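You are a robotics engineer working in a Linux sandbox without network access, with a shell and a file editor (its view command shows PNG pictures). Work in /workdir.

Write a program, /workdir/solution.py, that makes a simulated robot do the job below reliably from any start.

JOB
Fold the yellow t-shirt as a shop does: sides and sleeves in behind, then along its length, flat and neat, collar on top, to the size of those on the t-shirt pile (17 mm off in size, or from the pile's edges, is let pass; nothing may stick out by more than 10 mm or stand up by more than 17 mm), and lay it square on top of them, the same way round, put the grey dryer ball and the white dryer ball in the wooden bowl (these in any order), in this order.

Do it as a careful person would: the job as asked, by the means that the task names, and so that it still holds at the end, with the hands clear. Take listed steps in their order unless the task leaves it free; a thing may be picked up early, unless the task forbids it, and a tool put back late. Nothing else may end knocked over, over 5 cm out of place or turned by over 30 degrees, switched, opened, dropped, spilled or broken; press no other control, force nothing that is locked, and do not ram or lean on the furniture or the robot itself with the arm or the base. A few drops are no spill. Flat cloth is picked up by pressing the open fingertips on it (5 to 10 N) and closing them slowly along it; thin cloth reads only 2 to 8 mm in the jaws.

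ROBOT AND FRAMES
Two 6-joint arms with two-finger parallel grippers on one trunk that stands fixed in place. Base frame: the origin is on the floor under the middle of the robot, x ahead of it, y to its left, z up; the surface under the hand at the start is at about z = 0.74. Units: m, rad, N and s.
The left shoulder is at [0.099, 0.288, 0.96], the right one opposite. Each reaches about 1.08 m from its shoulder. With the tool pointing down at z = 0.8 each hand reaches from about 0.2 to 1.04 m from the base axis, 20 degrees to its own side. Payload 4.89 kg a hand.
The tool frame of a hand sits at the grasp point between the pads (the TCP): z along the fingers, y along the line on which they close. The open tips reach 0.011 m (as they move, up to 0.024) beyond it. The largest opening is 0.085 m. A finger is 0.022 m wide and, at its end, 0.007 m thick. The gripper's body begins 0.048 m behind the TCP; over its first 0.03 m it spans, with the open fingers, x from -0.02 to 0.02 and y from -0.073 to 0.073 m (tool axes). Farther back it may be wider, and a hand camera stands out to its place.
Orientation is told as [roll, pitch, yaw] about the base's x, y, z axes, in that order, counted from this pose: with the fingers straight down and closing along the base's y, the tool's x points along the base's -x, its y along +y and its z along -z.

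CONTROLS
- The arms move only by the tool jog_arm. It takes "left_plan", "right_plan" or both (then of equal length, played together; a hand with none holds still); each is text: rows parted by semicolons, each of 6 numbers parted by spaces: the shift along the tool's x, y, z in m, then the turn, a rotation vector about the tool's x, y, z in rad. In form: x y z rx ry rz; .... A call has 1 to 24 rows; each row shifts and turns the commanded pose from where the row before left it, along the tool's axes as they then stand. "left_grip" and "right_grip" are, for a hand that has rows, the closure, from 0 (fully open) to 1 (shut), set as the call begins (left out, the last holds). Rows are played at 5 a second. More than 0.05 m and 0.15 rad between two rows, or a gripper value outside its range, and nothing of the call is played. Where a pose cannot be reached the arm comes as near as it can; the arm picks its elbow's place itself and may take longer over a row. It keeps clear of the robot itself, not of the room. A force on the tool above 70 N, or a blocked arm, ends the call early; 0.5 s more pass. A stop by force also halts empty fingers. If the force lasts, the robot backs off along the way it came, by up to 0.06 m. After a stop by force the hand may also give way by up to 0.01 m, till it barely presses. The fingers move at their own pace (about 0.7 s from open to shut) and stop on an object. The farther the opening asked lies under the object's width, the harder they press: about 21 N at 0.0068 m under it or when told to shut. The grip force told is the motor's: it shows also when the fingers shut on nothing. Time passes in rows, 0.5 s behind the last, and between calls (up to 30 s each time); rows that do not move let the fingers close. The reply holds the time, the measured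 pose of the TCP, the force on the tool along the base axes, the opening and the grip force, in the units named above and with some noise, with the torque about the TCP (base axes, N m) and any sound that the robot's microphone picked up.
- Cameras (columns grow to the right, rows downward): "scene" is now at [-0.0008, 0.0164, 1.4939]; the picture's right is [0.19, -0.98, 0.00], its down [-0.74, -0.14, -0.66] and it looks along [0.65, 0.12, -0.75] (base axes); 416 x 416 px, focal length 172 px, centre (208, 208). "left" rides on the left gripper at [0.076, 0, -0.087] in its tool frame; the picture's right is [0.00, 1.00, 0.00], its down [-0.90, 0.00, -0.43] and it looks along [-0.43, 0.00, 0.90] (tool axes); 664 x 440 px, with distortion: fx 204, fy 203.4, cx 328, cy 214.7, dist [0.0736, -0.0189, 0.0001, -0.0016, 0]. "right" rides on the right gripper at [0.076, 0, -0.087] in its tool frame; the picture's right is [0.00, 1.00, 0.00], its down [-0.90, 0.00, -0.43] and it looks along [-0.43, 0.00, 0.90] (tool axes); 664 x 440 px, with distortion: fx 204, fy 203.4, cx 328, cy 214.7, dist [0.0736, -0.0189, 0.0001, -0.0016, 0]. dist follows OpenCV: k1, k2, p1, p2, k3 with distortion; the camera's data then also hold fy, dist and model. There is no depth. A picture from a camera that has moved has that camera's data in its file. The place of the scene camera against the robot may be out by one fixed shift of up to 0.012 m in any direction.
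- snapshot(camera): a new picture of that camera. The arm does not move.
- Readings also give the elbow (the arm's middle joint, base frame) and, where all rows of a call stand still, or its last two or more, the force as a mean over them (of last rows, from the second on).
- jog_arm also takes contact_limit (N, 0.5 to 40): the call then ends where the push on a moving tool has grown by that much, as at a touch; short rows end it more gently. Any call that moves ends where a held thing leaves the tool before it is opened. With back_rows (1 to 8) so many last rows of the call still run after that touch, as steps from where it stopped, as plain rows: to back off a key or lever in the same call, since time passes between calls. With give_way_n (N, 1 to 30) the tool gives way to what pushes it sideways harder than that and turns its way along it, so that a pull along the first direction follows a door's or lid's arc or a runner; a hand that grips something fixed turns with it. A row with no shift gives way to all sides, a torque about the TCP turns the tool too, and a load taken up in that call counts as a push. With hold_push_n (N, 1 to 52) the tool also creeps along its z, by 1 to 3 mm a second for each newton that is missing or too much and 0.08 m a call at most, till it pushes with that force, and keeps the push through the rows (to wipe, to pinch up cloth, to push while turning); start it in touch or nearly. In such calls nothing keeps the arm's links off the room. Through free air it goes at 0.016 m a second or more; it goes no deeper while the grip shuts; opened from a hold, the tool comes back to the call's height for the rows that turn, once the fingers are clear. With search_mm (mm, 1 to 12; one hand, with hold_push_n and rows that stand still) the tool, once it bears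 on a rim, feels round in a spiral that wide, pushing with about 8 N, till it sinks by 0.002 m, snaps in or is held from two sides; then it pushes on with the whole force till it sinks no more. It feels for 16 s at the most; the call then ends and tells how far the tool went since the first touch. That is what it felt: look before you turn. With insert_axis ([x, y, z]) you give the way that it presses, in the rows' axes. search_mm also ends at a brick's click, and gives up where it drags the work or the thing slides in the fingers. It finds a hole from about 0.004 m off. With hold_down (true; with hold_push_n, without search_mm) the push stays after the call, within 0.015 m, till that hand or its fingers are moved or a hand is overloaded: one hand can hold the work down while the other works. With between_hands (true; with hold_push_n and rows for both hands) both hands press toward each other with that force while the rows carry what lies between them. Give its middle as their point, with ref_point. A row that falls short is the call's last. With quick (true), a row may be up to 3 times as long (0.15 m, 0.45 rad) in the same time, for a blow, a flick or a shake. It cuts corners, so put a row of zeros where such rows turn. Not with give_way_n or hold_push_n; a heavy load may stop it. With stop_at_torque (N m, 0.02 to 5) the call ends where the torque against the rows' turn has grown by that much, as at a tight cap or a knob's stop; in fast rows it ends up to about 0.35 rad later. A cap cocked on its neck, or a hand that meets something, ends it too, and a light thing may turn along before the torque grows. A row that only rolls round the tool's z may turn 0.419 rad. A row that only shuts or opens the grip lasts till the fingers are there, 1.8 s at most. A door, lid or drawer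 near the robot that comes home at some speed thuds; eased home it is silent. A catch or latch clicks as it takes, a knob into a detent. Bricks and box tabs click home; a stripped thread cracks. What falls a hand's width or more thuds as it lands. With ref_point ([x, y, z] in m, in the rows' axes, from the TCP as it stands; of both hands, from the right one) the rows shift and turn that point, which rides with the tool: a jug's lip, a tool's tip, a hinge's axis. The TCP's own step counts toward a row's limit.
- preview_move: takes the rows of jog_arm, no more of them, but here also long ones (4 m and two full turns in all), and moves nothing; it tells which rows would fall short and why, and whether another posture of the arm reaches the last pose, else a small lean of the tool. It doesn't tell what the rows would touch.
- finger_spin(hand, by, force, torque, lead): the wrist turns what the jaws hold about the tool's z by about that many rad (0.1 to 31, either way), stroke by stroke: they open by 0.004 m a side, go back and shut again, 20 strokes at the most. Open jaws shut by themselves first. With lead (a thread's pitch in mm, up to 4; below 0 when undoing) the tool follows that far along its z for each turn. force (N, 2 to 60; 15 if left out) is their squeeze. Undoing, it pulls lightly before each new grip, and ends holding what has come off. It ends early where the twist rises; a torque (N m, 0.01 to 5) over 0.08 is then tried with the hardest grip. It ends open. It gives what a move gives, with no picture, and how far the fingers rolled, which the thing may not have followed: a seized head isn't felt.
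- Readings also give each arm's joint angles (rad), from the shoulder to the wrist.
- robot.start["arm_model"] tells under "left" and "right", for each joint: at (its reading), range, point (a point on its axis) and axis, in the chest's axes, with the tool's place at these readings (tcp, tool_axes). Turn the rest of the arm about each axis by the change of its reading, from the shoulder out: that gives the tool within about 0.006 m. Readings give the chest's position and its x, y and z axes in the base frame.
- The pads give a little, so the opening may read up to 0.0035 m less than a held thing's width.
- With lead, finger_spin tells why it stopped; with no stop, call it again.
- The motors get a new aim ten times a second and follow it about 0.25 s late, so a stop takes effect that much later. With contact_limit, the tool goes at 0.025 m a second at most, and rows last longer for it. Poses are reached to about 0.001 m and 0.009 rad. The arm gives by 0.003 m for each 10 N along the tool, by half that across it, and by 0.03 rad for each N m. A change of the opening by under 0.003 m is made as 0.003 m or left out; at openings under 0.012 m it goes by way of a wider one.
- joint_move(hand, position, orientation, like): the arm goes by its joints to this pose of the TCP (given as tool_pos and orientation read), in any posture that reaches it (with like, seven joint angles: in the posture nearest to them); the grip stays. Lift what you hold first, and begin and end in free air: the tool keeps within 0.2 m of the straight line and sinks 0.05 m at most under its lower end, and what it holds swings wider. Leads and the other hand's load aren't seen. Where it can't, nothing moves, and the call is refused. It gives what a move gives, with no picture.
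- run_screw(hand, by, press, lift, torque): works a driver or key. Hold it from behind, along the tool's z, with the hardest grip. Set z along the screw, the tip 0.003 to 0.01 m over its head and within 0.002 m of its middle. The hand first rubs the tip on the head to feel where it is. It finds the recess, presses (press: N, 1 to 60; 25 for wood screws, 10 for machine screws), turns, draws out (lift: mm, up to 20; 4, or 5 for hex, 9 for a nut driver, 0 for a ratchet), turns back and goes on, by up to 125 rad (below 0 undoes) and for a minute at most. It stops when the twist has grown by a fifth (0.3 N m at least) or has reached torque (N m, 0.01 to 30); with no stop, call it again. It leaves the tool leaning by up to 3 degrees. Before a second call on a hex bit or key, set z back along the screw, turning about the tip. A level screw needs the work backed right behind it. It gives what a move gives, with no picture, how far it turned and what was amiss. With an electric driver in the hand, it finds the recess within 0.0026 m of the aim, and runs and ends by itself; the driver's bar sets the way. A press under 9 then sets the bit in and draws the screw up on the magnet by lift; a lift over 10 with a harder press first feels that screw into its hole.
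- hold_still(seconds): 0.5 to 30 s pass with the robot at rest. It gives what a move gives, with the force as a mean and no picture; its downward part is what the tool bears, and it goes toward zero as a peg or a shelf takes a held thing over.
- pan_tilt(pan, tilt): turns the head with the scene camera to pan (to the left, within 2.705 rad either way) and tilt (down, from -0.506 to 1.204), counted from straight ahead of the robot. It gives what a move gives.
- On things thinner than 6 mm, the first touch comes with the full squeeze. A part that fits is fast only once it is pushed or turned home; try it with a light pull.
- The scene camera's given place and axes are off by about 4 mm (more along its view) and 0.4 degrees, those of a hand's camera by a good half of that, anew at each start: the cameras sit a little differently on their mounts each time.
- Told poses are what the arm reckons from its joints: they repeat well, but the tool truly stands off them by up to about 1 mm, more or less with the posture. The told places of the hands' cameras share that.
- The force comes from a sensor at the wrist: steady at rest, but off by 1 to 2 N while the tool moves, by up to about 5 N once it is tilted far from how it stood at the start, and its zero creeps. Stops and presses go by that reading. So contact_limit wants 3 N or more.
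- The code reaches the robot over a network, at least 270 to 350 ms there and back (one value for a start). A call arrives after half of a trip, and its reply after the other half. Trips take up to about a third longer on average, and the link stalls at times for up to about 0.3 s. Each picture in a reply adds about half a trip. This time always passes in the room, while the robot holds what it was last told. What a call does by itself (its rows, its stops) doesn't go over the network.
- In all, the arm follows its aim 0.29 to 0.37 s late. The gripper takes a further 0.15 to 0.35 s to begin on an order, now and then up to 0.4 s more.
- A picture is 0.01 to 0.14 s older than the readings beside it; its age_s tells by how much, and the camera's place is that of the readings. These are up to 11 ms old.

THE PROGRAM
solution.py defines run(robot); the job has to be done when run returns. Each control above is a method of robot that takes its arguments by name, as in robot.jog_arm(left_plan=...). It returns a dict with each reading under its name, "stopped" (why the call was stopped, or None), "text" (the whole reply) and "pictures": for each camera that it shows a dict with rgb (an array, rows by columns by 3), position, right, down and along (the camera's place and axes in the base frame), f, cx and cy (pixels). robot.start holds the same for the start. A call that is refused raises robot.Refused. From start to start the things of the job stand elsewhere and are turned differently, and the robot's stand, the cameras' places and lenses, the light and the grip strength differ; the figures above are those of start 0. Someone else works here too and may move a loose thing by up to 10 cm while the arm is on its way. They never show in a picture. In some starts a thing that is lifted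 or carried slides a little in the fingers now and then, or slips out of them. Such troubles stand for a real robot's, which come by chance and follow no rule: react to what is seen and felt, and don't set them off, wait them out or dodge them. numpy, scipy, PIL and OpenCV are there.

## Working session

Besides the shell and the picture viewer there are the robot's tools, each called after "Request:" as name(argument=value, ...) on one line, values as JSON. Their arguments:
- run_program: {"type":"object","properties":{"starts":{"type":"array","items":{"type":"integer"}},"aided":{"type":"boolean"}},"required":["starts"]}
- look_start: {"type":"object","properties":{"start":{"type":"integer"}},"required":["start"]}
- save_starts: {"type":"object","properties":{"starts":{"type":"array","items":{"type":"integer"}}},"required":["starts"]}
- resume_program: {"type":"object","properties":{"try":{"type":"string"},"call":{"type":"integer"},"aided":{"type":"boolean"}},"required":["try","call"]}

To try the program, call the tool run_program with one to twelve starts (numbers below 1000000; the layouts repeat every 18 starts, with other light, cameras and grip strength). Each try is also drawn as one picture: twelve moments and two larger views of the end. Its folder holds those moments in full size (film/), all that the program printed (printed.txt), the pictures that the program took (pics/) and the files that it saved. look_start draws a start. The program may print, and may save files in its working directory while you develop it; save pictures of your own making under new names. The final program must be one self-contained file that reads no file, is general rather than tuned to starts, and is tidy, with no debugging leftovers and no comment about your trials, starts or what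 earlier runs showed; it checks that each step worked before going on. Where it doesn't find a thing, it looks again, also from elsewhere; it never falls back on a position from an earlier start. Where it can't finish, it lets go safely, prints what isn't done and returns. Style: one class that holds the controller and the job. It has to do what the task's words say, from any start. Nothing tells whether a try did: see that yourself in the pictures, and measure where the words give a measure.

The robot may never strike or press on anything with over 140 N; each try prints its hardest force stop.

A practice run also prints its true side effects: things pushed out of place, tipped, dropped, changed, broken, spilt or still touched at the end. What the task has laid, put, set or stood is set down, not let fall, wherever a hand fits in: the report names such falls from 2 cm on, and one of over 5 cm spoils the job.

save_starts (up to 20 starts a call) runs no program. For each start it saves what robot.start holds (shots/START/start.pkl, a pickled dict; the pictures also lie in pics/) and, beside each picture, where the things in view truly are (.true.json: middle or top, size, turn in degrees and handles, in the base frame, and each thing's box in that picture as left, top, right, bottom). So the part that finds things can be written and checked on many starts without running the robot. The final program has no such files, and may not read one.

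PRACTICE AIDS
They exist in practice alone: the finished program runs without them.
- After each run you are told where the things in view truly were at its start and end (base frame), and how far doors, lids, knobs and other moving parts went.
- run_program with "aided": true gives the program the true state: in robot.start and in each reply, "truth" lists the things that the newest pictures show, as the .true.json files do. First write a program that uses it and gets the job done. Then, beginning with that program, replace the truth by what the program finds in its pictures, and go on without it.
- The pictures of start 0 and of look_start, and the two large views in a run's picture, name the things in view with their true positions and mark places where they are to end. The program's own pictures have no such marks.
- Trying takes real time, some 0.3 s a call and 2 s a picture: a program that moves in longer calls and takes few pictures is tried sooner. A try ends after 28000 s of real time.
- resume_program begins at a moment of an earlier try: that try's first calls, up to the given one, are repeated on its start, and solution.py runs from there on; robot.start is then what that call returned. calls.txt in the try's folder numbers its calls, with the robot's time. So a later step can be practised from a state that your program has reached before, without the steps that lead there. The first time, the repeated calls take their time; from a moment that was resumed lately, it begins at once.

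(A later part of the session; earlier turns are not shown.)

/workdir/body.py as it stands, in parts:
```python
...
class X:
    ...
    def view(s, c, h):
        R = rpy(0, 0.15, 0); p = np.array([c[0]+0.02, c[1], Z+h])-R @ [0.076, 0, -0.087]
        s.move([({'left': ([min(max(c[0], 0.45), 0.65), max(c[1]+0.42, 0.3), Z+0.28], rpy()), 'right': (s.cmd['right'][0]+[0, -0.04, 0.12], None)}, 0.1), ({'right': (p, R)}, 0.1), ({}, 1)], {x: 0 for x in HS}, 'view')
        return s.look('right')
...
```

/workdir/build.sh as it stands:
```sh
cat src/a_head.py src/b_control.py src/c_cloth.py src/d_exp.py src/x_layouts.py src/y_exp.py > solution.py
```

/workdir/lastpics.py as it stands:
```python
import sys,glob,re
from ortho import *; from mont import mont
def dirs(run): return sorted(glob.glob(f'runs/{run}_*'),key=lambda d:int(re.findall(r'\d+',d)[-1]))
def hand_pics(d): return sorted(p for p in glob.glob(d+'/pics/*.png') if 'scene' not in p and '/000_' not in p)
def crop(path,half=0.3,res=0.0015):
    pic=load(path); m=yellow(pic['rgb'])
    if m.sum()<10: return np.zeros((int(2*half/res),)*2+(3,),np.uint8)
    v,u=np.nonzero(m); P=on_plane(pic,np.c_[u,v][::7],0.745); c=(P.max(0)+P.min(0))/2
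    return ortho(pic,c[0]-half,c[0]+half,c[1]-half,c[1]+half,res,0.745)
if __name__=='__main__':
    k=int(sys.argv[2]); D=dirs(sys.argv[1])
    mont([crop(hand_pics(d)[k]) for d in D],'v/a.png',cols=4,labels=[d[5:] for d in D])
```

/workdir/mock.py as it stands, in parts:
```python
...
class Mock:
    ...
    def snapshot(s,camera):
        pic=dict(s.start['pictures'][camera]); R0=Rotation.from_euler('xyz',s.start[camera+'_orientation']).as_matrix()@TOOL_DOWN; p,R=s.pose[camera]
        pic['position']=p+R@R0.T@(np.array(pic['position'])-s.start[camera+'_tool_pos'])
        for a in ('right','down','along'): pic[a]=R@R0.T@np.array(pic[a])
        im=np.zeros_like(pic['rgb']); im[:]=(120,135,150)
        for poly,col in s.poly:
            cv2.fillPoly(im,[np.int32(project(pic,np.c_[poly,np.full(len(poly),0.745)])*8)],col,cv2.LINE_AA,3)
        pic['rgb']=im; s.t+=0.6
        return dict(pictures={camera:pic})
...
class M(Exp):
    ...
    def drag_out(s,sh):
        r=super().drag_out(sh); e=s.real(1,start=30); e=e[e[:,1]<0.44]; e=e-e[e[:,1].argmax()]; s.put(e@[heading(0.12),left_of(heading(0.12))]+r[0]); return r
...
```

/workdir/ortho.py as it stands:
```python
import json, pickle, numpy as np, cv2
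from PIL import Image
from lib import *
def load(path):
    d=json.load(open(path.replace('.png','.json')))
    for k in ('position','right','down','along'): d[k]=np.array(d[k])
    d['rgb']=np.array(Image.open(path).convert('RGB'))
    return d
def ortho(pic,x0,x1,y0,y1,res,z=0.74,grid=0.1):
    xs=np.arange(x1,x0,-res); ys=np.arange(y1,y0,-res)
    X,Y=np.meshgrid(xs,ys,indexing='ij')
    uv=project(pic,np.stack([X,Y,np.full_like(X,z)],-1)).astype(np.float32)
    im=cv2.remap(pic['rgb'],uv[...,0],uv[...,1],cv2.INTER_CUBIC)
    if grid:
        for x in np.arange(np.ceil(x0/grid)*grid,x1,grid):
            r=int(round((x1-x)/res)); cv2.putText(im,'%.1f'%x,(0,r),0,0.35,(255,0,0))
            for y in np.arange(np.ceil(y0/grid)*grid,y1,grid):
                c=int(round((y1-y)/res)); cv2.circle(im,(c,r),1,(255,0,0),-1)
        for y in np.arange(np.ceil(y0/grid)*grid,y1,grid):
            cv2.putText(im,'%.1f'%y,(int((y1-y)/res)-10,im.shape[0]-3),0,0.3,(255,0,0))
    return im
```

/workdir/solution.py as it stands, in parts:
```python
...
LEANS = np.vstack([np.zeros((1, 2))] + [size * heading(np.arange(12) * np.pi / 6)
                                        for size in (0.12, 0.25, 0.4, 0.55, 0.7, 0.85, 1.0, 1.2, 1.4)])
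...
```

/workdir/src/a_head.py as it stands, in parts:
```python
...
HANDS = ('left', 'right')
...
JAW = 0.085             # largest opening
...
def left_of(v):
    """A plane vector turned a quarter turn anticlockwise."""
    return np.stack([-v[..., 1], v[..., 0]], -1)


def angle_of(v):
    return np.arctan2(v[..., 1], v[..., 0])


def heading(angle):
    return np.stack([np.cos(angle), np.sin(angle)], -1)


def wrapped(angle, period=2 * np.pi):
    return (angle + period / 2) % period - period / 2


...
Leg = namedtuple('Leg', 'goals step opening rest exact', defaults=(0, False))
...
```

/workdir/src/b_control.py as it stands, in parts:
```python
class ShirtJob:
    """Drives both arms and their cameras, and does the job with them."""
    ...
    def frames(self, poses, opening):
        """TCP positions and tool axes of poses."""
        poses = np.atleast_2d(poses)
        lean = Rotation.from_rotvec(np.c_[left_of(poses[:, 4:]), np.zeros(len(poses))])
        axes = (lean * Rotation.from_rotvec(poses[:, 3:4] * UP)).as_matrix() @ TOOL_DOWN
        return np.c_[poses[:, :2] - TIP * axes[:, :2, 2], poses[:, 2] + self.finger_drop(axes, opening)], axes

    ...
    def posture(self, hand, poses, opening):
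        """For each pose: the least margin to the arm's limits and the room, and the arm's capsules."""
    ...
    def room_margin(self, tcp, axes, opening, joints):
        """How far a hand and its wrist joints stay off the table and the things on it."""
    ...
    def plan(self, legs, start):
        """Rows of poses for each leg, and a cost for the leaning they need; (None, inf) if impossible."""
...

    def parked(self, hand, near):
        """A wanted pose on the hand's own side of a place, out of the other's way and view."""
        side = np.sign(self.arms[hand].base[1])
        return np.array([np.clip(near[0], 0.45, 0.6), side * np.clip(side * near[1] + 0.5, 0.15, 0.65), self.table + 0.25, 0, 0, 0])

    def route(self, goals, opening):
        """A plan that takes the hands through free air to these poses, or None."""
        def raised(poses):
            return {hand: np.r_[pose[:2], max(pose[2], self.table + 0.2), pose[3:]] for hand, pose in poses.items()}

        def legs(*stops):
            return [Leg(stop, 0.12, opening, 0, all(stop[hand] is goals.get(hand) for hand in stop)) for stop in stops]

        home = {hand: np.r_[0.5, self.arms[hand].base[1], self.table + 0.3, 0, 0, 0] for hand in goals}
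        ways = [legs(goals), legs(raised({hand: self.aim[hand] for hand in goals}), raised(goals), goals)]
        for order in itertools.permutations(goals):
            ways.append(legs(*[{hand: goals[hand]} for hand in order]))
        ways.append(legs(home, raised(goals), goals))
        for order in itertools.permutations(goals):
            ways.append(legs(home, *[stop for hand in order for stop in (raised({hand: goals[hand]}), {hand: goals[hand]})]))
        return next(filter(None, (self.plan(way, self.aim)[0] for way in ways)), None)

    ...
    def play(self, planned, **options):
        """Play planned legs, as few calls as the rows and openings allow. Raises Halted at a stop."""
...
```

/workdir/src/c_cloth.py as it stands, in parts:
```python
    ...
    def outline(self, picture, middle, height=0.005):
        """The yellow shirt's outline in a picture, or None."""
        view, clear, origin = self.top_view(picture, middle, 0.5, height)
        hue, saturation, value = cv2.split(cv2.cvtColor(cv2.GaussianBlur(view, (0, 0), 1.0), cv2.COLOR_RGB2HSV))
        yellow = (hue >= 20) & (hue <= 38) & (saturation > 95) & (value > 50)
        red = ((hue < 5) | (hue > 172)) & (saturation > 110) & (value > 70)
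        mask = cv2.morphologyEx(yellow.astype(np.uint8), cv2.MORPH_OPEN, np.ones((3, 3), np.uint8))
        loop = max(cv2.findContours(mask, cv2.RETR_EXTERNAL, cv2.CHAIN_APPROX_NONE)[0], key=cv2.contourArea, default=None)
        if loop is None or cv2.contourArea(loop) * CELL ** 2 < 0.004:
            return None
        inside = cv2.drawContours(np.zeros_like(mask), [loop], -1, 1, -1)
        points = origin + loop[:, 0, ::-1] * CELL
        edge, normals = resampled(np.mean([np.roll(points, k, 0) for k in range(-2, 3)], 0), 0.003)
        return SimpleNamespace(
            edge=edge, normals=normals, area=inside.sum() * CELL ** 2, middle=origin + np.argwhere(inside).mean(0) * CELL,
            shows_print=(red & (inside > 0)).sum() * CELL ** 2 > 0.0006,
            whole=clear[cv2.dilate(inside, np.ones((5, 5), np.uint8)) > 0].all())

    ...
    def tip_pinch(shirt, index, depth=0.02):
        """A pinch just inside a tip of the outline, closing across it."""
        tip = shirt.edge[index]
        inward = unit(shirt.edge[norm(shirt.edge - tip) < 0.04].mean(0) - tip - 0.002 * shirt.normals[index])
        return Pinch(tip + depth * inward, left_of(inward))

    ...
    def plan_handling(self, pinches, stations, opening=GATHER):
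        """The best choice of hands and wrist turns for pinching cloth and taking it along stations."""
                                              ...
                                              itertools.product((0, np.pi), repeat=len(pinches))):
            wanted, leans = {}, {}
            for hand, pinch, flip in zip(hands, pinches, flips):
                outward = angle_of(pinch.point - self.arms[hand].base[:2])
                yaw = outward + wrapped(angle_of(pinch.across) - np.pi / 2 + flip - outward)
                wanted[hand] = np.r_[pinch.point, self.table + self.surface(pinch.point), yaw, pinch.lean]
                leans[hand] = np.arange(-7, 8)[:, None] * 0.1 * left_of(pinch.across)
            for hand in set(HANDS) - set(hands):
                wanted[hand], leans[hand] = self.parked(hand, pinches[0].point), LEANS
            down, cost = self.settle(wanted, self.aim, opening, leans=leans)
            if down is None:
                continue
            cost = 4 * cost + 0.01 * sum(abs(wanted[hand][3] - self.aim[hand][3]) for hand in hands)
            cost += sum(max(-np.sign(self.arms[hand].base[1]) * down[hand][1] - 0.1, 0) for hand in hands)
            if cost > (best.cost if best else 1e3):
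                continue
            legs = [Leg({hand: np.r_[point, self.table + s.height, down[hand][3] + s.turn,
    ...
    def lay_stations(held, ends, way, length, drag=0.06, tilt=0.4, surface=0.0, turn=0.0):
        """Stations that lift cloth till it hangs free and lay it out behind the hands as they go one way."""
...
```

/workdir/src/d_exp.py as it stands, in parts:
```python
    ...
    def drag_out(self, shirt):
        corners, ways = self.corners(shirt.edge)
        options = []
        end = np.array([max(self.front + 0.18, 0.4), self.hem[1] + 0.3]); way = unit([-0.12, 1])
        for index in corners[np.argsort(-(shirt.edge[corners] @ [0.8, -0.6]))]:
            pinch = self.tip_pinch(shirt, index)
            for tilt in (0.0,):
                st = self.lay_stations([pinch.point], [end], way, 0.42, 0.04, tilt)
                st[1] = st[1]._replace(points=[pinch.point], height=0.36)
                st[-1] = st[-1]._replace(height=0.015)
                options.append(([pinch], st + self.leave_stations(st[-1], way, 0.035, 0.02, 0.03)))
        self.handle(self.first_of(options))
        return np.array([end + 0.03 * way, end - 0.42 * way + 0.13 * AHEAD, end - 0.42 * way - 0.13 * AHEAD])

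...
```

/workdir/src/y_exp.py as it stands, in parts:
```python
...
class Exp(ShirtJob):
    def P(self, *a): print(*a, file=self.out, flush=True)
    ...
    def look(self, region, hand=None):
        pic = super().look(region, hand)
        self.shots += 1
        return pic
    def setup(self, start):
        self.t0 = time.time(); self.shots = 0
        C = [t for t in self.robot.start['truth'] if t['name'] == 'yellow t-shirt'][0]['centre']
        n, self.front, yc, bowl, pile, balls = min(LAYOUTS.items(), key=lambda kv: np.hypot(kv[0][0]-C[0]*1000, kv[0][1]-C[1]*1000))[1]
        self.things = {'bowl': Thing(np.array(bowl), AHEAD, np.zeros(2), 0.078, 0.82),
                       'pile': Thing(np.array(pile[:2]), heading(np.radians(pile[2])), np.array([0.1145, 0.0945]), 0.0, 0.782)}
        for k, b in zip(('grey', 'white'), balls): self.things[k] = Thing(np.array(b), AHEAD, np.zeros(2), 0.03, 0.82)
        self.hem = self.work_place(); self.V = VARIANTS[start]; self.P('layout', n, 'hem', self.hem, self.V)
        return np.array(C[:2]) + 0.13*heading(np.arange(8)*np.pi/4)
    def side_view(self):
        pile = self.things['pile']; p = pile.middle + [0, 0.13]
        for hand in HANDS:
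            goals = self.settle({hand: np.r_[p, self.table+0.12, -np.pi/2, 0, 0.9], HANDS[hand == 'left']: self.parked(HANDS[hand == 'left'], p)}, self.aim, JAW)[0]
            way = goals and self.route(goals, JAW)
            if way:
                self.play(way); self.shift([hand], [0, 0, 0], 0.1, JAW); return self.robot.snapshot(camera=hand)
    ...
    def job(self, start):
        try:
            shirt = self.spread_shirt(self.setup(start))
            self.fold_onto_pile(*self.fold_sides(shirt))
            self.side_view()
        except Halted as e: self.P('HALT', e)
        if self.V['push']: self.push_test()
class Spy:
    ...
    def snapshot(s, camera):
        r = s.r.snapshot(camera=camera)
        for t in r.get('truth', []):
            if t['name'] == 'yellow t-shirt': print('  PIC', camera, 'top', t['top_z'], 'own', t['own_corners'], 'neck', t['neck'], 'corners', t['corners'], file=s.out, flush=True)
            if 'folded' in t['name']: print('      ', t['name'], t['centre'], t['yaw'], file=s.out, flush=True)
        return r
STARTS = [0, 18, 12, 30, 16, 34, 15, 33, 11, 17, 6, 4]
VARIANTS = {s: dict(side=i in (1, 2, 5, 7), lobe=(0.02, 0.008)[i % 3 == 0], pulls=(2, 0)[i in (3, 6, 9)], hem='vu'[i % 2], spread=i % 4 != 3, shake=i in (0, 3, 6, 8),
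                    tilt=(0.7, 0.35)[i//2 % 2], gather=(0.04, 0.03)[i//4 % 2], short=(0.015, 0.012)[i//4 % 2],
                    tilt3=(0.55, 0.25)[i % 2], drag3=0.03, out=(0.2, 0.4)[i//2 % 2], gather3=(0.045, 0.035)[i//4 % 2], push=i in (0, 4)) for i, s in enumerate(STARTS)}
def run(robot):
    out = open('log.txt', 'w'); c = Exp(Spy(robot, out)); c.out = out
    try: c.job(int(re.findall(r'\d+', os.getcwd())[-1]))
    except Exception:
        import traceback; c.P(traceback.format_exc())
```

```bash
cd /workdir; python3 - <<'E'
p='src/c_cloth.py'; s=open(p).read()
s=s.replace("red = ((hue < 5) | (hue > 172)) & (saturation > 110) & (value > 70)","red = ((hue < 11) | (hue > 172)) & (saturation > 110) & (value > 70)")
open(p,'w').write(s)
p='src/y_exp.py'; s=open(p).read()
s=s.replace("np.zeros(2), 0.078, 0.82)","np.zeros(2), 0.074, 0.788)").replace("np.zeros(2), 0.03, 0.82)","np.zeros(2), 0.03, 0.795)")
s=s.replace("""        self.shots += 1
        return pic
""","""        self.shots += 1; self.last_hand = self.robot.last
        return pic
    def pair(self):
        h = self.last_hand; right = self.frame[h][1][:, 1]
        for d in (0.09, -0.09):
            goal = {h: self.aim[h] + np.r_[d*right, 0, 0, 0]}
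            way = self.plan([Leg(goal, 0.1, JAW, 1, True)], self.aim)[0]
            if way:
                self.play(way); self.P('PAIR'); return self.robot.snapshot(camera=h)
    def fold_side(self, *a): self.pair(); super().fold_side(*a)
    def fold_onto_pile(self, *a): self.pair(); super().fold_onto_pile(*a); self.pair()
""")
s=s.replace("        r = s.r.snapshot(camera=camera)\n","        r = s.r.snapshot(camera=camera); s.last = camera\n")
s=s.replace("            self.side_view()\n","")
s=s[:s.index("STARTS = ")]+'''STARTS = [0, 18, 12, 30, 16, 34, 15, 33, 11, 17, 6, 4]
VARIANTS = {s: dict(side=False, lobe=0.02, pulls=0, hem='vvu'[i % 3], spread=i % 2 == 0, shake=False,
                    tilt=(0.7, 0.35)[i//2 % 2], gather=(0.04, 0.03)[i//4 % 2], short=(0.015, 0.012)[i//4 % 2],
                    tilt3=(0.55, 0.25)[i % 2], drag3=0.03, out=(0.2, 0.4)[i//2 % 2], gather3=(0.045, 0.035)[i//4 % 2], push=False) for i, s in enumerate(STARTS)}
'''+s[s.index("def run(robot)"):]
open(p,'w').write(s)
p='mock.py'; s=open(p).read()
s=s.replace("pic['rgb']=im; s.t+=0.6","pic['rgb']=im; s.t+=0.6; s.last=camera")
open(p,'w').write(s)
E
sh build.sh; time python3 mock.py "[0,18,12,30,16,34,15,33,11,17,6,4]"
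cat > dbg.py <<'E'
import sys; sys.argv=['x','[]']
exec(open('mock.py').read().split("if __name__")[0])
for n in (0,18,12,30,16,34,15,33,11,17,6,4):
    c=M(Mock(n)); c.out=open('/dev/null','w'); r=Exp.setup(c,n); c.notes=[]
    sh=c.outline(load(hand_pics(f'runs/011_start{n}')[0]),r.mean(0))
    c.handle=lambda h: print(n,c.notes,np.round(h.approach[-1][0][h.hands[0]][-1],2))
    Exp.drag_out(c,sh)
E
python3 dbg.py
```

```text
0 [0.33 0.02] t 138 cpu 3 pics 9 0:r0.27/0.1s 0:lr0.03/0.1s 0:rl0.03/0.6s 0:rl0.21/0.8s 0:lr0.26/0.2s 0:rl0.07/0.2s 0:lr0.83/0.2s []
18 [0.33 0.02] t 139 cpu 3 pics 9 0:r0.27/0.1s 0:lr0.03/0.1s 0:rl0.03/0.6s 0:rl0.26/0.6s 0:lr0.26/0.2s 0:rl0.07/0.2s 0:lr0.15/0.2s []
12 [0.32 0.04] t 138 cpu 3 pics 9 0:r0.36/0.1s 0:lr0.03/0.1s 0:rl0.03/0.6s 0:rl0.20/0.2s 0:rl0.02/0.1s 0:rl0.04/0.2s 0:lr0.58/0.2s []
30 [0.32 0.04] t 137 cpu 3 pics 9 0:r0.36/0.1s 0:lr0.03/0.1s 0:rl0.03/0.6s 0:rl0.41/0.3s 0:rl0.00/0.1s 0:rl0.04/0.2s 0:lr0.05/0.2s []
16 [0.38 0.03] t 138 cpu 2 pics 9 0:r1.39/0.1s 0:lr0.03/0.1s 0:rl0.03/0.4s 0:rl0.37/0.2s 0:lr0.02/0.1s 0:rl0.06/0.2s 0:lr0.40/0.2s []
34 [0.38 0.03] t 138 cpu 2 pics 9 0:r1.39/0.1s 0:lr0.03/0.1s 0:rl0.03/0.4s 0:rl0.39/0.2s 0:lr0.04/0.2s 0:rl0.06/0.2s 0:lr0.04/0.2s []
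15 [0.32 0.01] t 138 cpu 3 pics 9 0:r0.37/0.1s 0:lr0.03/0.1s 0:rl0.03/0.6s 0:rl0.14/0.7s 0:lr0.00/0.1s 0:rl0.02/0.2s 0:lr0.92/0.2s []
33 [0.32 0.01] t 138 cpu 3 pics 9 0:r0.37/0.1s 0:lr0.03/0.1s 0:rl0.03/0.6s 0:rl0.37/0.6s 0:lr0.00/0.1s 0:rl0.02/0.2s 0:lr0.08/0.2s []
11 [4.30000000e-01 2.77555756e-16] t 137 cpu 2 pics 9 0:l0.07/0.1s 0:lr0.03/0.1s 0:rl0.03/0.4s 0:rl0.63/0.2s 0:lr0.07/0.2s 0:rl0.06/0.2s 0:lr0.18/0.2s []
17 [5.70000000e-01 2.77555756e-16] t 139 cpu 2 pics 9 0:l0.39/0.1s 0:lr0.97/0.2s 0:rl1.00/0.2s 0:rl3.64/0.2s 0:lr0.83/0.1s 0:rl0.79/0.1s 0:lr0.70/0.2s []
6 [ 0.32 -0.02] t 138 cpu 4 pics 9 0:r0.32/0.1s 0:lr0.03/0.1s 0:rl0.03/0.7s 0:rl0.19/0.5s 0:lr0.03/0.1s 0:rl0.02/0.1s 3:lr1.76/0.8s []
4 [4.30000000e-01 2.77555756e-16] t 137 cpu 2 pics 9 0:l0.06/0.1s 0:lr0.03/0.1s 0:rl0.03/0.4s 0:rl0.62/0.2s 0:lr0.05/0.1s 0:rl0.04/0.2s 0:lr0.26/0.2s []
0 ['1:r0.34/0.1s'] [ 0.53  0.33  0.76 -1.54  0.    0.  ]
18 ['1:r0.34/0.1s'] [ 0.53  0.33  0.76 -1.51  0.    0.  ]
12 ['1:r0.42/0.2s'] [ 0.52  0.37  0.76 -1.45  0.01 -0.1 ]
30 ['1:r0.39/0.2s'] [ 0.51  0.36  0.76 -1.48  0.    0.  ]
16 ['1:r0.77/0.2s'] [ 0.57  0.4   0.76  1.53 -0.01 -0.3 ]
34 ['1:r0.77/0.2s'] [ 0.57  0.4   0.76  1.48 -0.03 -0.3 ]
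15 ['1:r0.44/0.2s'] [ 0.53  0.37  0.76 -1.35  0.02 -0.1 ]
33 ['1:r0.44/0.2s'] [ 0.52  0.38  0.76 -1.29  0.03 -0.1 ]
11 ['1:r0.33/0.2s'] [ 0.62  0.27  0.76 -1.52  0.    0.  ]
17 ['0:l0.40/0.1s'] [ 0.81  0.21  0.76 -1.    0.    0.  ]
6 ['0:r0.33/0.1s'] [ 0.41  0.37  0.76 -1.06  0.    0.  ]
4 ['0:l0.06/0.1s'] [ 0.64  0.16  0.76 -0.96  0.    0.  ]
real	0m33.247s
user	0m31.883s
sys	0m1.883s
```

```bash
cd /workdir; cat > dbg2.py <<'E'
import sys; sys.argv=['x','[]']
exec(open('mock.py').read().split("if __name__")[0])
for n in (30,15):
    c=M(Mock(n)); c.out=open('/dev/null','w'); r=Exp.setup(c,n); c.notes=[]
    sh=c.outline(load(hand_pics(f'runs/011_start{n}')[0]),r.mean(0))
    corners,ways=c.corners(sh.edge); i=corners[np.argmax(sh.edge[corners]@[0.8,-0.6])]; p=c.tip_pinch(sh,i)
    print(p,c.things['bowl'])
    for h in HANDS:
      for f in (0,np.pi):
        P=np.array([np.r_[p.point,0.74,wrapped(angle_of(p.across)-np.pi/2+f),l*left_of(p.across)] for l in (-0.4,0,0.4)])
        tcp,axes=c.frames(P,0.04)
        print(h,np.round(P[0,3],2),np.round(c.posture(h,P,0.04)[0],3),np.round(c.room_margin(tcp,axes,0.04,np.ones((3,3,3))*5),3))
E
python3 dbg2.py
```

```text
Pinch(point=array([0.57088238, 0.38096417]), across=array([-0.69768323, -0.71640639]), lean=array([0., 0.]), slide=array([0., 0.])) Thing(middle=array([0.694, 0.431]), axis=array([1., 0.]), half=array([0., 0.]), radius=0.074, top=0.788)
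left 2.37 [0.024 0.017 0.008] [0.024 0.017 0.008]
left -0.77 [0.024 0.017 0.008] [0.024 0.017 0.008]
right 2.37 [-0.063 -0.037 -0.021] [0.024 0.017 0.008]
right -0.77 [-0.063 -0.037 -0.021] [0.024 0.017 0.008]
Pinch(point=array([0.57964689, 0.39845953]), across=array([-0.43509503, -0.90038454]), lean=array([0., 0.]), slide=array([0., 0.])) Thing(middle=array([0.678, 0.358]), axis=array([1., 0.]), half=array([0., 0.]), radius=0.074, top=0.788)
left 2.69 [ 0.024  0.023 -0.003] [ 0.024  0.023 -0.003]
left -0.45 [0.024 0.023 0.008] [0.024 0.023 0.008]
right 2.69 [-0.049 -0.056 -0.075] [ 0.024  0.023 -0.003]
right -0.45 [-0.049 -0.056 -0.075] [0.024 0.023 0.008]
```

```bash
cd /workdir; cat >> dbg2.py <<'E'
    oplan=c.plan; osettle=c.settle; oclear=c.is_clear
    def plan(legs,start):
        r=oplan(legs,start); print('  plan',len(legs),list(legs[0].goals),r[1]); return r
    def settle(w,*a,**k):
        r=osettle(w,*a,**k)
        if r[0] is None: print('  settle fail',{h:np.round(v,2) for h,v in w.items()},np.round(a[0]['right'],2))
        return r
    def clear(rows,leg,start):
        r=oclear(rows,leg,start)
        if not r: print('  not clear',{h:np.round(v,2) for h,v in leg.goals.items()})
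        return r
    c.plan,c.settle,c.is_clear=plan,settle,clear
    c.first_of=lambda o: c.plan_handling(*o[0]); c.handle=lambda h: print(h is not None)
    Exp.drag_out(c,sh)
E
python3 dbg2.py | grep -v "^[lrP]"
```

```text
  settle fail {'left': array([ 0.52, -0.12,  1.18,  2.37,  0.  ,  0.  ])} [ 0.57 -0.15  0.99  0.    0.    0.  ]
  plan 9 ['left'] inf
  settle fail {'left': array([ 0.52, -0.12,  1.18, -0.77,  0.  ,  0.  ])} [ 0.57 -0.15  0.99  0.    0.    0.  ]
  plan 9 ['left'] inf
  settle fail {'right': array([0.57, 0.38, 0.74, 2.37, 0.  , 0.  ]), 'left': array([0.57, 0.65, 0.99, 0.  , 0.  , 0.  ])} [ 0.54 -0.13  1.06  0.   -0.   -0.  ]
  settle fail {'right': array([ 0.57,  0.38,  0.74, -0.77,  0.  ,  0.  ]), 'left': array([0.57, 0.65, 0.99, 0.  , 0.  , 0.  ])} [ 0.54 -0.13  1.06  0.   -0.   -0.  ]
False
  settle fail {'left': array([ 0.52, -0.15,  1.18,  2.69,  0.  ,  0.  ])} [ 0.58 -0.15  0.99  0.    0.    0.  ]
  plan 9 ['left'] inf
  settle fail {'left': array([ 0.52, -0.15,  1.18, -0.45,  0.  ,  0.  ])} [ 0.58 -0.15  0.99  0.    0.    0.  ]
  plan 9 ['left'] inf
  settle fail {'right': array([0.58, 0.4 , 0.74, 2.69, 0.  , 0.  ]), 'left': array([0.58, 0.65, 0.99, 0.  , 0.  , 0.  ])} [ 0.55 -0.09  1.06 -0.   -0.   -0.  ]
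  settle fail {'right': array([ 0.58,  0.4 ,  0.74, -0.45,  0.  ,  0.  ]), 'left': array([0.58, 0.65, 0.99, 0.  , 0.  , 0.  ])} [ 0.55 -0.09  1.06 -0.   -0.   -0.  ]
False
```

```bash
cd /workdir; python3 - <<'E'
p='src/b_control.py'; s=open(p).read()
old=s[s.index("    def parked(self"):s.index("    def route(self")]
new='''    def parked(self, hand, places):
        """A wanted pose on the hand's own side of some places, out of the other's way and view."""
        side, places = np.sign(self.arms[hand].base[1]), np.atleast_2d(places)
        return np.array([np.clip(places[:, 0].min(), 0.45, 0.6), side * np.clip((side * places[:, 1]).max() + 0.5, 0.15, 0.65),
                         self.table + 0.25, 0, 0, 0])

'''
s=s.replace(old,new); open(p,'w').write(s)
p='src/c_cloth.py'; s=open(p).read()
s=s.replace("self.parked(hand, pinches[0].point), LEANS","self.parked(hand, np.vstack([s.points for s in stations])), LEANS")
open(p,'w').write(s)
E
sh build.sh; python3 dbg.py; python3 - <<'E'
import pickle
exec(open('/workdir/solution.py').read())
class R: pass
r=R(); r.start=pickle.load(open('/workdir/shots/0/start.pkl','rb')); c=ShirtJob(r); print(c.arms['right'])
E
```

```text
0 ['1:l0.02/0.1s'] [ 0.53  0.33  0.76 -1.54  0.    0.  ]
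18 ['1:l0.02/0.1s'] [ 0.53  0.33  0.76 -1.51  0.    0.  ]
12 ['0:l0.01/0.1s'] [ 0.58  0.38  0.76 -0.75  0.    0.  ]
30 ['0:l0.01/0.1s'] [ 0.57  0.38  0.76 -0.77  0.    0.  ]
16 ['0:l0.02/0.1s'] [ 0.62  0.4   0.76 -0.84  0.    0.  ]
34 ['0:l0.02/0.1s'] [ 0.63  0.4   0.76 -0.98  0.    0.  ]
15 ['0:l0.00/0.1s'] [ 0.58  0.4   0.76 -0.45  0.    0.  ]
33 ['0:l0.00/0.1s'] [ 0.58  0.4   0.76 -0.49  0.    0.  ]
11 ['0:l0.06/0.1s'] [ 0.68  0.29  0.76 -0.85  0.    0.  ]
17 ['0:l0.40/0.1s'] [ 0.81  0.21  0.76 -1.    0.    0.  ]
6 ['0:l0.01/0.1s'] [ 0.41  0.37  0.76 -1.06  0.    0.  ]
4 ['0:l0.06/0.1s'] [ 0.64  0.16  0.76 -0.96  0.    0.  ]
namespace(base=array([ 0.0601, -0.42  ,  0.96  ]), offset=np.float64(0.13418915999999997), link=np.float64(0.10002771000000002), upper=np.float64(0.42502013308065356), fore=np.float64(0.3920177071743286), tool=np.float64(0.24197506), camera=array([ 0.07517205, -0.0003    , -0.08594983]), camera_axes=array([[-2.40139520e-03,  1.00000000e+00,  6.95198603e-04],
       [-9.03042593e-01, -1.80000000e-03, -4.29606943e-01],
       [-4.29606943e-01, -1.60000000e-03,  9.03042593e-01]]))
```

```bash
cd /workdir; python3 - <<'E'
p='src/d_exp.py'; s=open(p).read()
s=s.replace("""            pinch = self.tip_pinch(shirt, index)
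            for tilt in (0.0,):
                st = self.lay_stations([pinch.point], [end], way, 0.42, 0.04, tilt)
""","""            tip = self.tip_pinch(shirt, index)
            for turn in (0, 0.5, -0.5, 1.0, -1.0, 1.57):
                pinch = tip._replace(across=heading(angle_of(tip.across) + turn))
                st = self.lay_stations([pinch.point], [end], way, 0.42, 0.04, 0.0)
""")
open(p,'w').write(s)
E
sh build.sh; python3 dbg.py | head -3; python3 mock.py "[0,30,6]"
```

```text
0 ['5:l0.01/0.1s'] [0.58 0.35 0.76 0.58 0.   0.  ]
18 ['5:l0.01/0.1s'] [0.59 0.35 0.76 0.67 0.   0.  ]
12 ['0:l0.01/0.1s'] [ 0.58  0.38  0.76 -0.75  0.    0.  ]
0 [0.33 0.02] t 139 cpu 3 pics 9 0:l0.01/0.1s 0:lr0.03/0.1s 0:rl0.03/0.6s 0:rl0.21/0.8s 0:lr0.26/0.2s 0:rl0.07/0.2s 0:lr0.83/0.2s []
30 [0.32 0.04] t 138 cpu 3 pics 9 0:l0.01/0.1s 0:lr0.03/0.1s 0:rl0.03/0.6s 0:rl0.41/0.3s 0:lr0.00/0.1s 0:rl0.04/0.2s 0:lr0.05/0.2s []
6 [ 0.32 -0.02] t 138 cpu 4 pics 9 0:l0.01/0.1s 0:lr0.03/0.1s 0:rl0.03/0.7s 0:rl0.19/0.5s 0:lr0.03/0.1s 0:rl0.02/0.1s 3:lr1.76/0.9s []
```

Request:
run_program(starts=[0,18,12,30,16,34,15,33,11,17,6,4], aided=true)

```text
start 0: the program ran to its end; ended at 137 s after 56 calls; force stops 0; side effects: none; picture: runs/013_start0/film.png
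truly, at the start (base frame, m): yellow t-shirt middle [0.494, 0.42, 0.766], its own corners (two of the hem, then the upper outer ends) [[0.513, 0.415, 0.741], [0.472, 0.468, 0.741], [0.446, 0.502, 0.745], [0.568, 0.355, 0.741]], the middle of its top edge [0.48, 0.534, 0.741], 24% lying open; grey dryer ball middle [0.778, -0.198, 0.765], turned -91.0 degrees; bowl top [0.662, 0.4, 0.746], turned -110.0 degrees; white dryer ball middle [0.672, -0.347, 0.765], turned -103.0 degrees; folded blue t-shirt middle [0.473, -0.317, 0.771], turned -90.0 degrees; wooden bowl middle [0.662, 0.4, 0.763], turned -110.0 degrees; folded green t-shirt middle [0.472, -0.326, 0.75], turned -93.0 degrees
truly, at the end (base frame, m): yellow t-shirt middle [0.463, -0.319, 0.795], its own corners (two of the hem, then the upper outer ends) [[0.55, -0.241, 0.785], [0.567, -0.406, 0.798], [0.518, -0.324, 0.791], [0.495, -0.3, 0.802]], the middle of its top edge [0.566, -0.313, 0.79], 30% lying open; grey dryer ball middle [0.778, -0.198, 0.765], turned -91.0 degrees; bowl top [0.662, 0.4, 0.746], turned -110.0 degrees; white dryer ball middle [0.672, -0.347, 0.765], turned -103.0 degrees; folded blue t-shirt middle [0.473, -0.317, 0.771], turned -90.0 degrees; folded green t-shirt middle [0.472, -0.326, 0.75], turned -93.0 degrees; wooden bowl middle [0.662, 0.4, 0.763], turned -110.0 degrees
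Handling the shirt was broken off: a pose was out of reach

start 18: the program ran to its end; ended at 150 s after 59 calls; force stops 0; side effects: none; picture: runs/013_start18/film.png
truly, at the start (base frame, m): yellow t-shirt middle [0.494, 0.42, 0.766], its own corners (two of the hem, then the upper outer ends) [[0.513, 0.415, 0.741], [0.472, 0.468, 0.741], [0.446, 0.502, 0.745], [0.568, 0.355, 0.741]], the middle of its top edge [0.48, 0.534, 0.741], 24% lying open; grey dryer ball middle [0.778, -0.198, 0.765], turned -91.0 degrees; bowl top [0.662, 0.4, 0.746], turned -110.0 degrees; white dryer ball middle [0.672, -0.347, 0.765], turned -103.0 degrees; wooden bowl middle [0.662, 0.4, 0.763], turned -110.0 degrees; folded blue t-shirt middle [0.473, -0.317, 0.771], turned -90.0 degrees; folded green t-shirt middle [0.472, -0.326, 0.75], turned -93.0 degrees; laundry whitener box middle [0.94, 0.65, 0.825], turned -84.0 degrees
truly, at the end (base frame, m): yellow t-shirt middle [0.557, 0.083, 0.752], its own corners (two of the hem, then the upper outer ends) [[0.38, 0.277, 0.742], [0.67, 0.203, 0.742], [0.644, -0.143, 0.746], [0.62, 0.147, 0.779]], the middle of its top edge [0.572, 0.009, 0.746], 45% lying open; grey dryer ball middle [0.778, -0.198, 0.765], turned -91.0 degrees; bowl top [0.662, 0.4, 0.746], turned -110.0 degrees; white dryer ball middle [0.672, -0.347, 0.765], turned -103.0 degrees; wooden bowl middle [0.662, 0.4, 0.763], turned -110.0 degrees; folded blue t-shirt middle [0.473, -0.317, 0.771], turned -90.0 degrees; folded green t-shirt middle [0.472, -0.326, 0.75], turned -93.0 degrees

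start 12: the program ran to its end; ended at 151 s after 68 calls; force stops 0; side effects: none; picture: runs/013_start12/film.png
truly, at the start (base frame, m): yellow t-shirt middle [0.477, 0.449, 0.766], its own corners (two of the hem, then the upper outer ends) [[0.496, 0.446, 0.741], [0.452, 0.497, 0.741], [0.424, 0.528, 0.745], [0.555, 0.389, 0.741]], the middle of its top edge [0.456, 0.562, 0.741], 24% lying open; grey dryer ball middle [0.694, -0.265, 0.765], turned -92.0 degrees; bowl top [0.694, 0.431, 0.746], turned -115.0 degrees; white dryer ball middle [0.758, -0.379, 0.765], turned -70.0 degrees; wooden bowl middle [0.694, 0.431, 0.763], turned -115.0 degrees; folded blue t-shirt middle [0.456, -0.371, 0.771], turned -90.0 degrees; folded green t-shirt middle [0.455, -0.38, 0.75], turned -93.0 degrees; laundry whitener box middle [0.94, 0.65, 0.825], turned -84.0 degrees
truly, at the end (base frame, m): yellow t-shirt middle [0.446, -0.373, 0.795], its own corners (two of the hem, then the upper outer ends) [[0.564, -0.289, 0.788], [0.538, -0.446, 0.805], [0.482, -0.405, 0.789], [0.482, -0.356, 0.787]], the middle of its top edge [0.549, -0.379, 0.799], 30% lying open; grey dryer ball middle [0.694, -0.265, 0.765], turned -92.0 degrees; bowl top [0.694, 0.431, 0.746], turned -115.0 degrees; white dryer ball middle [0.758, -0.379, 0.765], turned -70.0 degrees; folded blue t-shirt middle [0.456, -0.371, 0.771], turned -90.0 degrees; folded green t-shirt middle [0.455, -0.38, 0.75], turned -93.0 degrees; wooden bowl middle [0.694, 0.431, 0.763], turned -115.0 degrees

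start 30: the program ran to its end; ended at 148 s after 66 calls; force stops 0; side effects: none; picture: runs/013_start30/film.png
truly, at the start (base frame, m): yellow t-shirt middle [0.477, 0.449, 0.766], its own corners (two of the hem, then the upper outer ends) [[0.496, 0.446, 0.741], [0.452, 0.497, 0.741], [0.424, 0.528, 0.745], [0.555, 0.389, 0.741]], the middle of its top edge [0.456, 0.562, 0.741], 24% lying open; grey dryer ball middle [0.694, -0.265, 0.765], turned -92.0 degrees; bowl top [0.694, 0.431, 0.746], turned -115.0 degrees; white dryer ball middle [0.758, -0.379, 0.765], turned -70.0 degrees; wooden bowl middle [0.694, 0.431, 0.763], turned -115.0 degrees
truly, at the end (base frame, m): yellow t-shirt middle [0.446, -0.371, 0.797], its own corners (two of the hem, then the upper outer ends) [[0.527, -0.278, 0.793], [0.512, -0.466, 0.789], [0.489, -0.366, 0.789], [0.498, -0.311, 0.798]], the middle of its top edge [0.556, -0.381, 0.784], 30% lying open; grey dryer ball middle [0.694, -0.265, 0.765], turned -92.0 degrees; bowl top [0.694, 0.431, 0.746], turned -115.0 degrees; white dryer ball middle [0.758, -0.379, 0.765], turned -70.0 degrees; folded blue t-shirt middle [0.456, -0.371, 0.771], turned -90.0 degrees; folded green t-shirt middle [0.455, -0.38, 0.75], turned -93.0 degrees; wooden bowl middle [0.694, 0.431, 0.763], turned -115.0 degrees

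start 16: the program ran to its end; ended at 174 s after 71 calls; force stops 0; side effects: sk ball grey was dropped, not set down; grey dryer ball was let fall 10 cm into its place; picture: runs/013_start16/film.png
truly, at the start (base frame, m): yellow t-shirt middle [0.545, 0.489, 0.766], its own corners (two of the hem, then the upper outer ends) [[0.563, 0.482, 0.741], [0.529, 0.54, 0.741], [0.508, 0.576, 0.745], [0.611, 0.415, 0.741]], the middle of its top edge [0.546, 0.604, 0.741], 24% lying open; grey dryer ball middle [0.84, -0.097, 0.765], turned -98.0 degrees; bowl top [0.742, 0.362, 0.746], turned -67.0 degrees; white dryer ball middle [0.728, -0.309, 0.765], turned -83.0 degrees; folded blue t-shirt middle [0.516, -0.314, 0.771], turned -90.0 degrees; folded green t-shirt middle [0.515, -0.324, 0.75], turned -93.0 degrees; wooden bowl middle [0.742, 0.362, 0.763], turned -67.0 degrees
truly, at the end (base frame, m): yellow t-shirt middle [0.525, -0.321, 0.792], its own corners (two of the hem, then the upper outer ends) [[0.614, -0.249, 0.788], [0.617, -0.408, 0.768], [0.548, -0.437, 0.741], [0.552, -0.255, 0.807]], the middle of its top edge [0.635, -0.329, 0.821], 35% lying open; grey dryer ball middle [0.782, -0.136, 0.764], turned -131.0 degrees; bowl top [0.742, 0.362, 0.746], turned -67.0 degrees; white dryer ball middle [0.728, -0.309, 0.765], turned -83.0 degrees; folded blue t-shirt middle [0.516, -0.314, 0.771], turned -90.0 degrees; folded green t-shirt middle [0.515, -0.324, 0.75], turned -93.0 degrees; wooden bowl middle [0.742, 0.362, 0.763], turned -67.0 degrees
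Handling the shirt was broken off: stopped in row 8 (right hand): the held thing left the tool; the commanded pose is now the measured one
Handling the shirt was broken off: a pose was out of reach

start 34: the program ran to its end; ended at 96 s after 44 calls; force stops 1, the hardest at 70 N; side effects: none; picture: runs/013_start34/film.png
truly, at the start (base frame, m): yellow t-shirt middle [0.545, 0.489, 0.766], its own corners (two of the hem, then the upper outer ends) [[0.563, 0.482, 0.741], [0.529, 0.54, 0.741], [0.508, 0.576, 0.745], [0.611, 0.415, 0.741]], the middle of its top edge [0.546, 0.604, 0.741], 24% lying open; grey dryer ball middle [0.84, -0.097, 0.765], turned -98.0 degrees; bowl top [0.742, 0.362, 0.746], turned -67.0 degrees; white dryer ball middle [0.728, -0.309, 0.765], turned -83.0 degrees; wooden bowl middle [0.742, 0.362, 0.763], turned -67.0 degrees; folded blue t-shirt middle [0.516, -0.314, 0.771], turned -90.0 degrees; folded green t-shirt middle [0.515, -0.324, 0.75], turned -93.0 degrees
truly, at the end (base frame, m): yellow t-shirt middle [0.59, 0.029, 0.745], its own corners (two of the hem, then the upper outer ends) [[0.376, 0.18, 0.746], [0.372, -0.128, 0.742], [0.692, -0.145, 0.741], [0.678, 0.196, 0.744]], the middle of its top edge [0.789, 0.029, 0.742], 89% lying open; grey dryer ball middle [0.794, -0.088, 0.764], turned -104.0 degrees; bowl top [0.742, 0.362, 0.746], turned -67.0 degrees; white dryer ball middle [0.728, -0.309, 0.765], turned -83.0 degrees; wooden bowl middle [0.742, 0.362, 0.763], turned -67.0 degrees
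Handling the shirt was broken off: stopped in row 10 (right hand): the force on the tool passed its limit at 70 N (the readings are from after the stop); the commanded pose is now the measured one

start 15: the program ran to its end; ended at 164 s after 66 calls; force stops 0; side effects: none; picture: runs/013_start15/film.png
truly, at the start (base frame, m): yellow t-shirt middle [0.473, 0.453, 0.766], its own corners (two of the hem, then the upper outer ends) [[0.492, 0.453, 0.741], [0.441, 0.496, 0.741], [0.409, 0.523, 0.745], [0.56, 0.405, 0.741]], the middle of its top edge [0.435, 0.562, 0.741], 24% lying open; grey dryer ball middle [0.725, -0.271, 0.765], turned -83.0 degrees; bowl top [0.678, 0.358, 0.746], turned -57.0 degrees; white dryer ball middle [0.676, -0.406, 0.765], turned -60.0 degrees; wooden bowl middle [0.678, 0.358, 0.763], turned -57.0 degrees; folded blue t-shirt middle [0.457, -0.317, 0.771], turned -89.0 degrees; folded green t-shirt middle [0.456, -0.325, 0.75], turned -92.0 degrees
truly, at the end (base frame, m): yellow t-shirt middle [0.454, -0.318, 0.794], its own corners (two of the hem, then the upper outer ends) [[0.558, -0.213, 0.784], [0.561, -0.413, 0.774], [0.5, -0.344, 0.788], [0.509, -0.266, 0.793]], the middle of its top edge [0.554, -0.331, 0.79], 32% lying open; grey dryer ball middle [0.725, -0.271, 0.765], turned -83.0 degrees; bowl top [0.678, 0.358, 0.746], turned -57.0 degrees; white dryer ball middle [0.676, -0.406, 0.765], turned -60.0 degrees; folded blue t-shirt middle [0.457, -0.317, 0.771], turned -89.0 degrees; folded green t-shirt middle [0.456, -0.325, 0.75], turned -92.0 degrees; wooden bowl middle [0.678, 0.358, 0.763], turned -57.0 degrees

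start 33: the program ran to its end; ended at 156 s after 60 calls; force stops 0; side effects: none; picture: runs/013_start33/film.png
truly, at the start (base frame, m): yellow t-shirt middle [0.473, 0.453, 0.766], its own corners (two of the hem, then the upper outer ends) [[0.492, 0.453, 0.741], [0.441, 0.496, 0.741], [0.409, 0.523, 0.745], [0.56, 0.405, 0.741]], the middle of its top edge [0.435, 0.562, 0.741], 24% lying open; grey dryer ball middle [0.725, -0.271, 0.765], turned -83.0 degrees; bowl top [0.678, 0.358, 0.746], turned -57.0 degrees; white dryer ball middle [0.676, -0.406, 0.765], turned -60.0 degrees; folded blue t-shirt middle [0.457, -0.317, 0.771], turned -89.0 degrees; wooden bowl middle [0.678, 0.358, 0.763], turned -57.0 degrees; folded green t-shirt middle [0.456, -0.325, 0.75], turned -92.0 degrees
truly, at the end (base frame, m): yellow t-shirt middle [0.515, 0.026, 0.746], its own corners (two of the hem, then the upper outer ends) [[0.303, -0.138, 0.742], [0.3, 0.183, 0.75], [0.634, 0.154, 0.761], [0.631, -0.194, 0.754]], the middle of its top edge [0.558, 0.053, 0.748], 75% lying open; grey dryer ball middle [0.725, -0.271, 0.765], turned -83.0 degrees; bowl top [0.678, 0.358, 0.746], turned -57.0 degrees; white dryer ball middle [0.676, -0.406, 0.765], turned -60.0 degrees; wooden bowl middle [0.678, 0.358, 0.763], turned -57.0 degrees; folded blue t-shirt middle [0.457, -0.317, 0.771], turned -89.0 degrees; folded green t-shirt middle [0.456, -0.325, 0.75], turned -92.0 degrees

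start 11: the program ran to its end; ended at 155 s after 67 calls; force stops 0; side effects: none; picture: runs/013_start11/film.png
truly, at the start (base frame, m): yellow t-shirt middle [0.578, 0.351, 0.766], its own corners (two of the hem, then the upper outer ends) [[0.597, 0.348, 0.741], [0.553, 0.398, 0.741], [0.524, 0.43, 0.745], [0.657, 0.292, 0.741]], the middle of its top edge [0.556, 0.464, 0.741], 24% lying open; grey dryer ball middle [0.875, -0.294, 0.765], turned -76.0 degrees; bowl top [0.744, 0.371, 0.746], turned -99.0 degrees; white dryer ball middle [0.771, -0.487, 0.765], turned -63.0 degrees; wooden bowl middle [0.744, 0.371, 0.763], turned -99.0 degrees; folded blue t-shirt middle [0.576, -0.378, 0.771], turned -90.0 degrees; folded green t-shirt middle [0.574, -0.387, 0.75], turned -93.0 degrees
truly, at the end (base frame, m): yellow t-shirt middle [0.563, -0.375, 0.794], its own corners (two of the hem, then the upper outer ends) [[0.677, -0.272, 0.781], [0.669, -0.453, 0.803], [0.618, -0.411, 0.794], [0.605, -0.358, 0.798]], the middle of its top edge [0.671, -0.376, 0.79], 30% lying open; grey dryer ball middle [0.875, -0.294, 0.765], turned -76.0 degrees; bowl top [0.745, 0.371, 0.746], turned -99.0 degrees; white dryer ball middle [0.771, -0.487, 0.765], turned -63.0 degrees; folded blue t-shirt middle [0.576, -0.378, 0.771], turned -90.0 degrees; folded green t-shirt middle [0.574, -0.387, 0.75], turned -93.0 degrees; wooden bowl middle [0.745, 0.371, 0.763], turned -99.0 degrees
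Handling the shirt was broken off: a pose was out of reach

start 17: the program ran to its end; ended at 170 s after 67 calls; force stops 0; side effects: none; picture: runs/013_start17/film.png
truly, at the start (base frame, m): yellow t-shirt middle [0.735, 0.302, 0.766], its own corners (two of the hem, then the upper outer ends) [[0.752, 0.294, 0.741], [0.723, 0.354, 0.741], [0.703, 0.392, 0.745], [0.795, 0.224, 0.741]], the middle of its top edge [0.743, 0.417, 0.741], 24% lying open; grey dryer ball middle [0.923, -0.341, 0.765], turned -56.0 degrees; bowl top [0.96, 0.426, 0.746], turned -104.0 degrees; white dryer ball middle [0.916, -0.441, 0.765], turned -103.0 degrees; folded blue t-shirt middle [0.723, -0.332, 0.771], turned -93.0 degrees; folded green t-shirt middle [0.721, -0.344, 0.75], turned -96.0 degrees
truly, at the end (base frame, m): yellow t-shirt middle [0.713, -0.327, 0.793], its own corners (two of the hem, then the upper outer ends) [[0.822, -0.248, 0.775], [0.811, -0.427, 0.784], [0.747, -0.362, 0.797], [0.751, -0.31, 0.79]], the middle of its top edge [0.815, -0.326, 0.787], 32% lying open; grey dryer ball middle [0.923, -0.341, 0.765], turned -56.0 degrees; bowl top [0.96, 0.426, 0.746], turned -104.0 degrees; white dryer ball middle [0.916, -0.441, 0.765], turned -103.0 degrees; folded blue t-shirt middle [0.723, -0.332, 0.771], turned -93.0 degrees; folded green t-shirt middle [0.721, -0.344, 0.75], turned -96.0 degrees
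Handling the shirt was broken off: a pose was out of reach

start 6: the program ran to its end; ended at 158 s after 67 calls; force stops 0; side effects: none; picture: runs/013_start6/film.png
truly, at the start (base frame, m): yellow t-shirt middle [0.354, 0.476, 0.766], its own corners (two of the hem, then the upper outer ends) [[0.37, 0.465, 0.741], [0.351, 0.529, 0.741], [0.338, 0.569, 0.745], [0.401, 0.389, 0.741]], the middle of its top edge [0.381, 0.587, 0.741], 24% lying open; grey dryer ball middle [0.597, -0.302, 0.765], turned -68.0 degrees; bowl top [0.592, 0.304, 0.746], turned -59.0 degrees; white dryer ball middle [0.677, -0.347, 0.765], turned -107.0 degrees; wooden bowl middle [0.592, 0.304, 0.763], turned -59.0 degrees; laundry whitener box middle [0.84, 0.65, 0.825], turned -84.0 degrees; folded blue t-shirt middle [0.358, -0.367, 0.771], turned -86.0 degrees
truly, at the end (base frame, m): yellow t-shirt middle [0.345, -0.367, 0.792], its own corners (two of the hem, then the upper outer ends) [[0.435, -0.244, 0.76], [0.452, -0.466, 0.788], [0.394, -0.367, 0.793], [0.382, -0.348, 0.795]], the middle of its top edge [0.451, -0.359, 0.786], 32% lying open; grey dryer ball middle [0.597, -0.302, 0.765], turned -68.0 degrees; bowl top [0.592, 0.304, 0.746], turned -59.0 degrees; white dryer ball middle [0.677, -0.347, 0.765], turned -107.0 degrees; folded blue t-shirt middle [0.358, -0.367, 0.771], turned -86.0 degrees; folded green t-shirt middle [0.36, -0.373, 0.75], turned -89.0 degrees; wooden bowl middle [0.592, 0.304, 0.763], turned -59.0 degrees
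Handling the shirt was broken off: stopped in row 12 (left hand): the arm was blocked (arm near the other arm); the commanded pose is now the measured one

start 4: the program ran to its end; ended at 156 s after 67 calls; force stops 0; side effects: none; picture: runs/013_start4/film.png
truly, at the start (base frame, m): yellow t-shirt middle [0.574, 0.255, 0.766], its own corners (two of the hem, then the upper outer ends) [[0.591, 0.246, 0.741], [0.565, 0.308, 0.741], [0.548, 0.346, 0.745], [0.63, 0.173, 0.741]], the middle of its top edge [0.589, 0.369, 0.741], 24% lying open; grey dryer ball middle [0.782, -0.323, 0.765], turned -82.0 degrees; bowl top [0.796, 0.45, 0.746], turned -63.0 degrees; white dryer ball middle [0.837, -0.48, 0.765], turned -106.0 degrees; folded blue t-shirt middle [0.574, -0.441, 0.771], turned -94.0 degrees; wooden bowl middle [0.796, 0.45, 0.763], turned -63.0 degrees; folded green t-shirt middle [0.572, -0.454, 0.75], turned -97.0 degrees
truly, at the end (base frame, m): yellow t-shirt middle [0.569, -0.437, 0.794], its own corners (two of the hem, then the upper outer ends) [[0.676, -0.362, 0.786], [0.648, -0.525, 0.789], [0.627, -0.472, 0.799], [0.617, -0.414, 0.8]], the middle of its top edge [0.673, -0.443, 0.783], 31% lying open; grey dryer ball middle [0.782, -0.323, 0.765], turned -82.0 degrees; bowl top [0.796, 0.45, 0.746], turned -63.0 degrees; white dryer ball middle [0.837, -0.48, 0.765], turned -106.0 degrees; folded blue t-shirt middle [0.574, -0.441, 0.771], turned -94.0 degrees; folded green t-shirt middle [0.572, -0.454, 0.75], turned -97.0 degrees; wooden bowl middle [0.796, 0.45, 0.763], turned -63.0 degrees
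```

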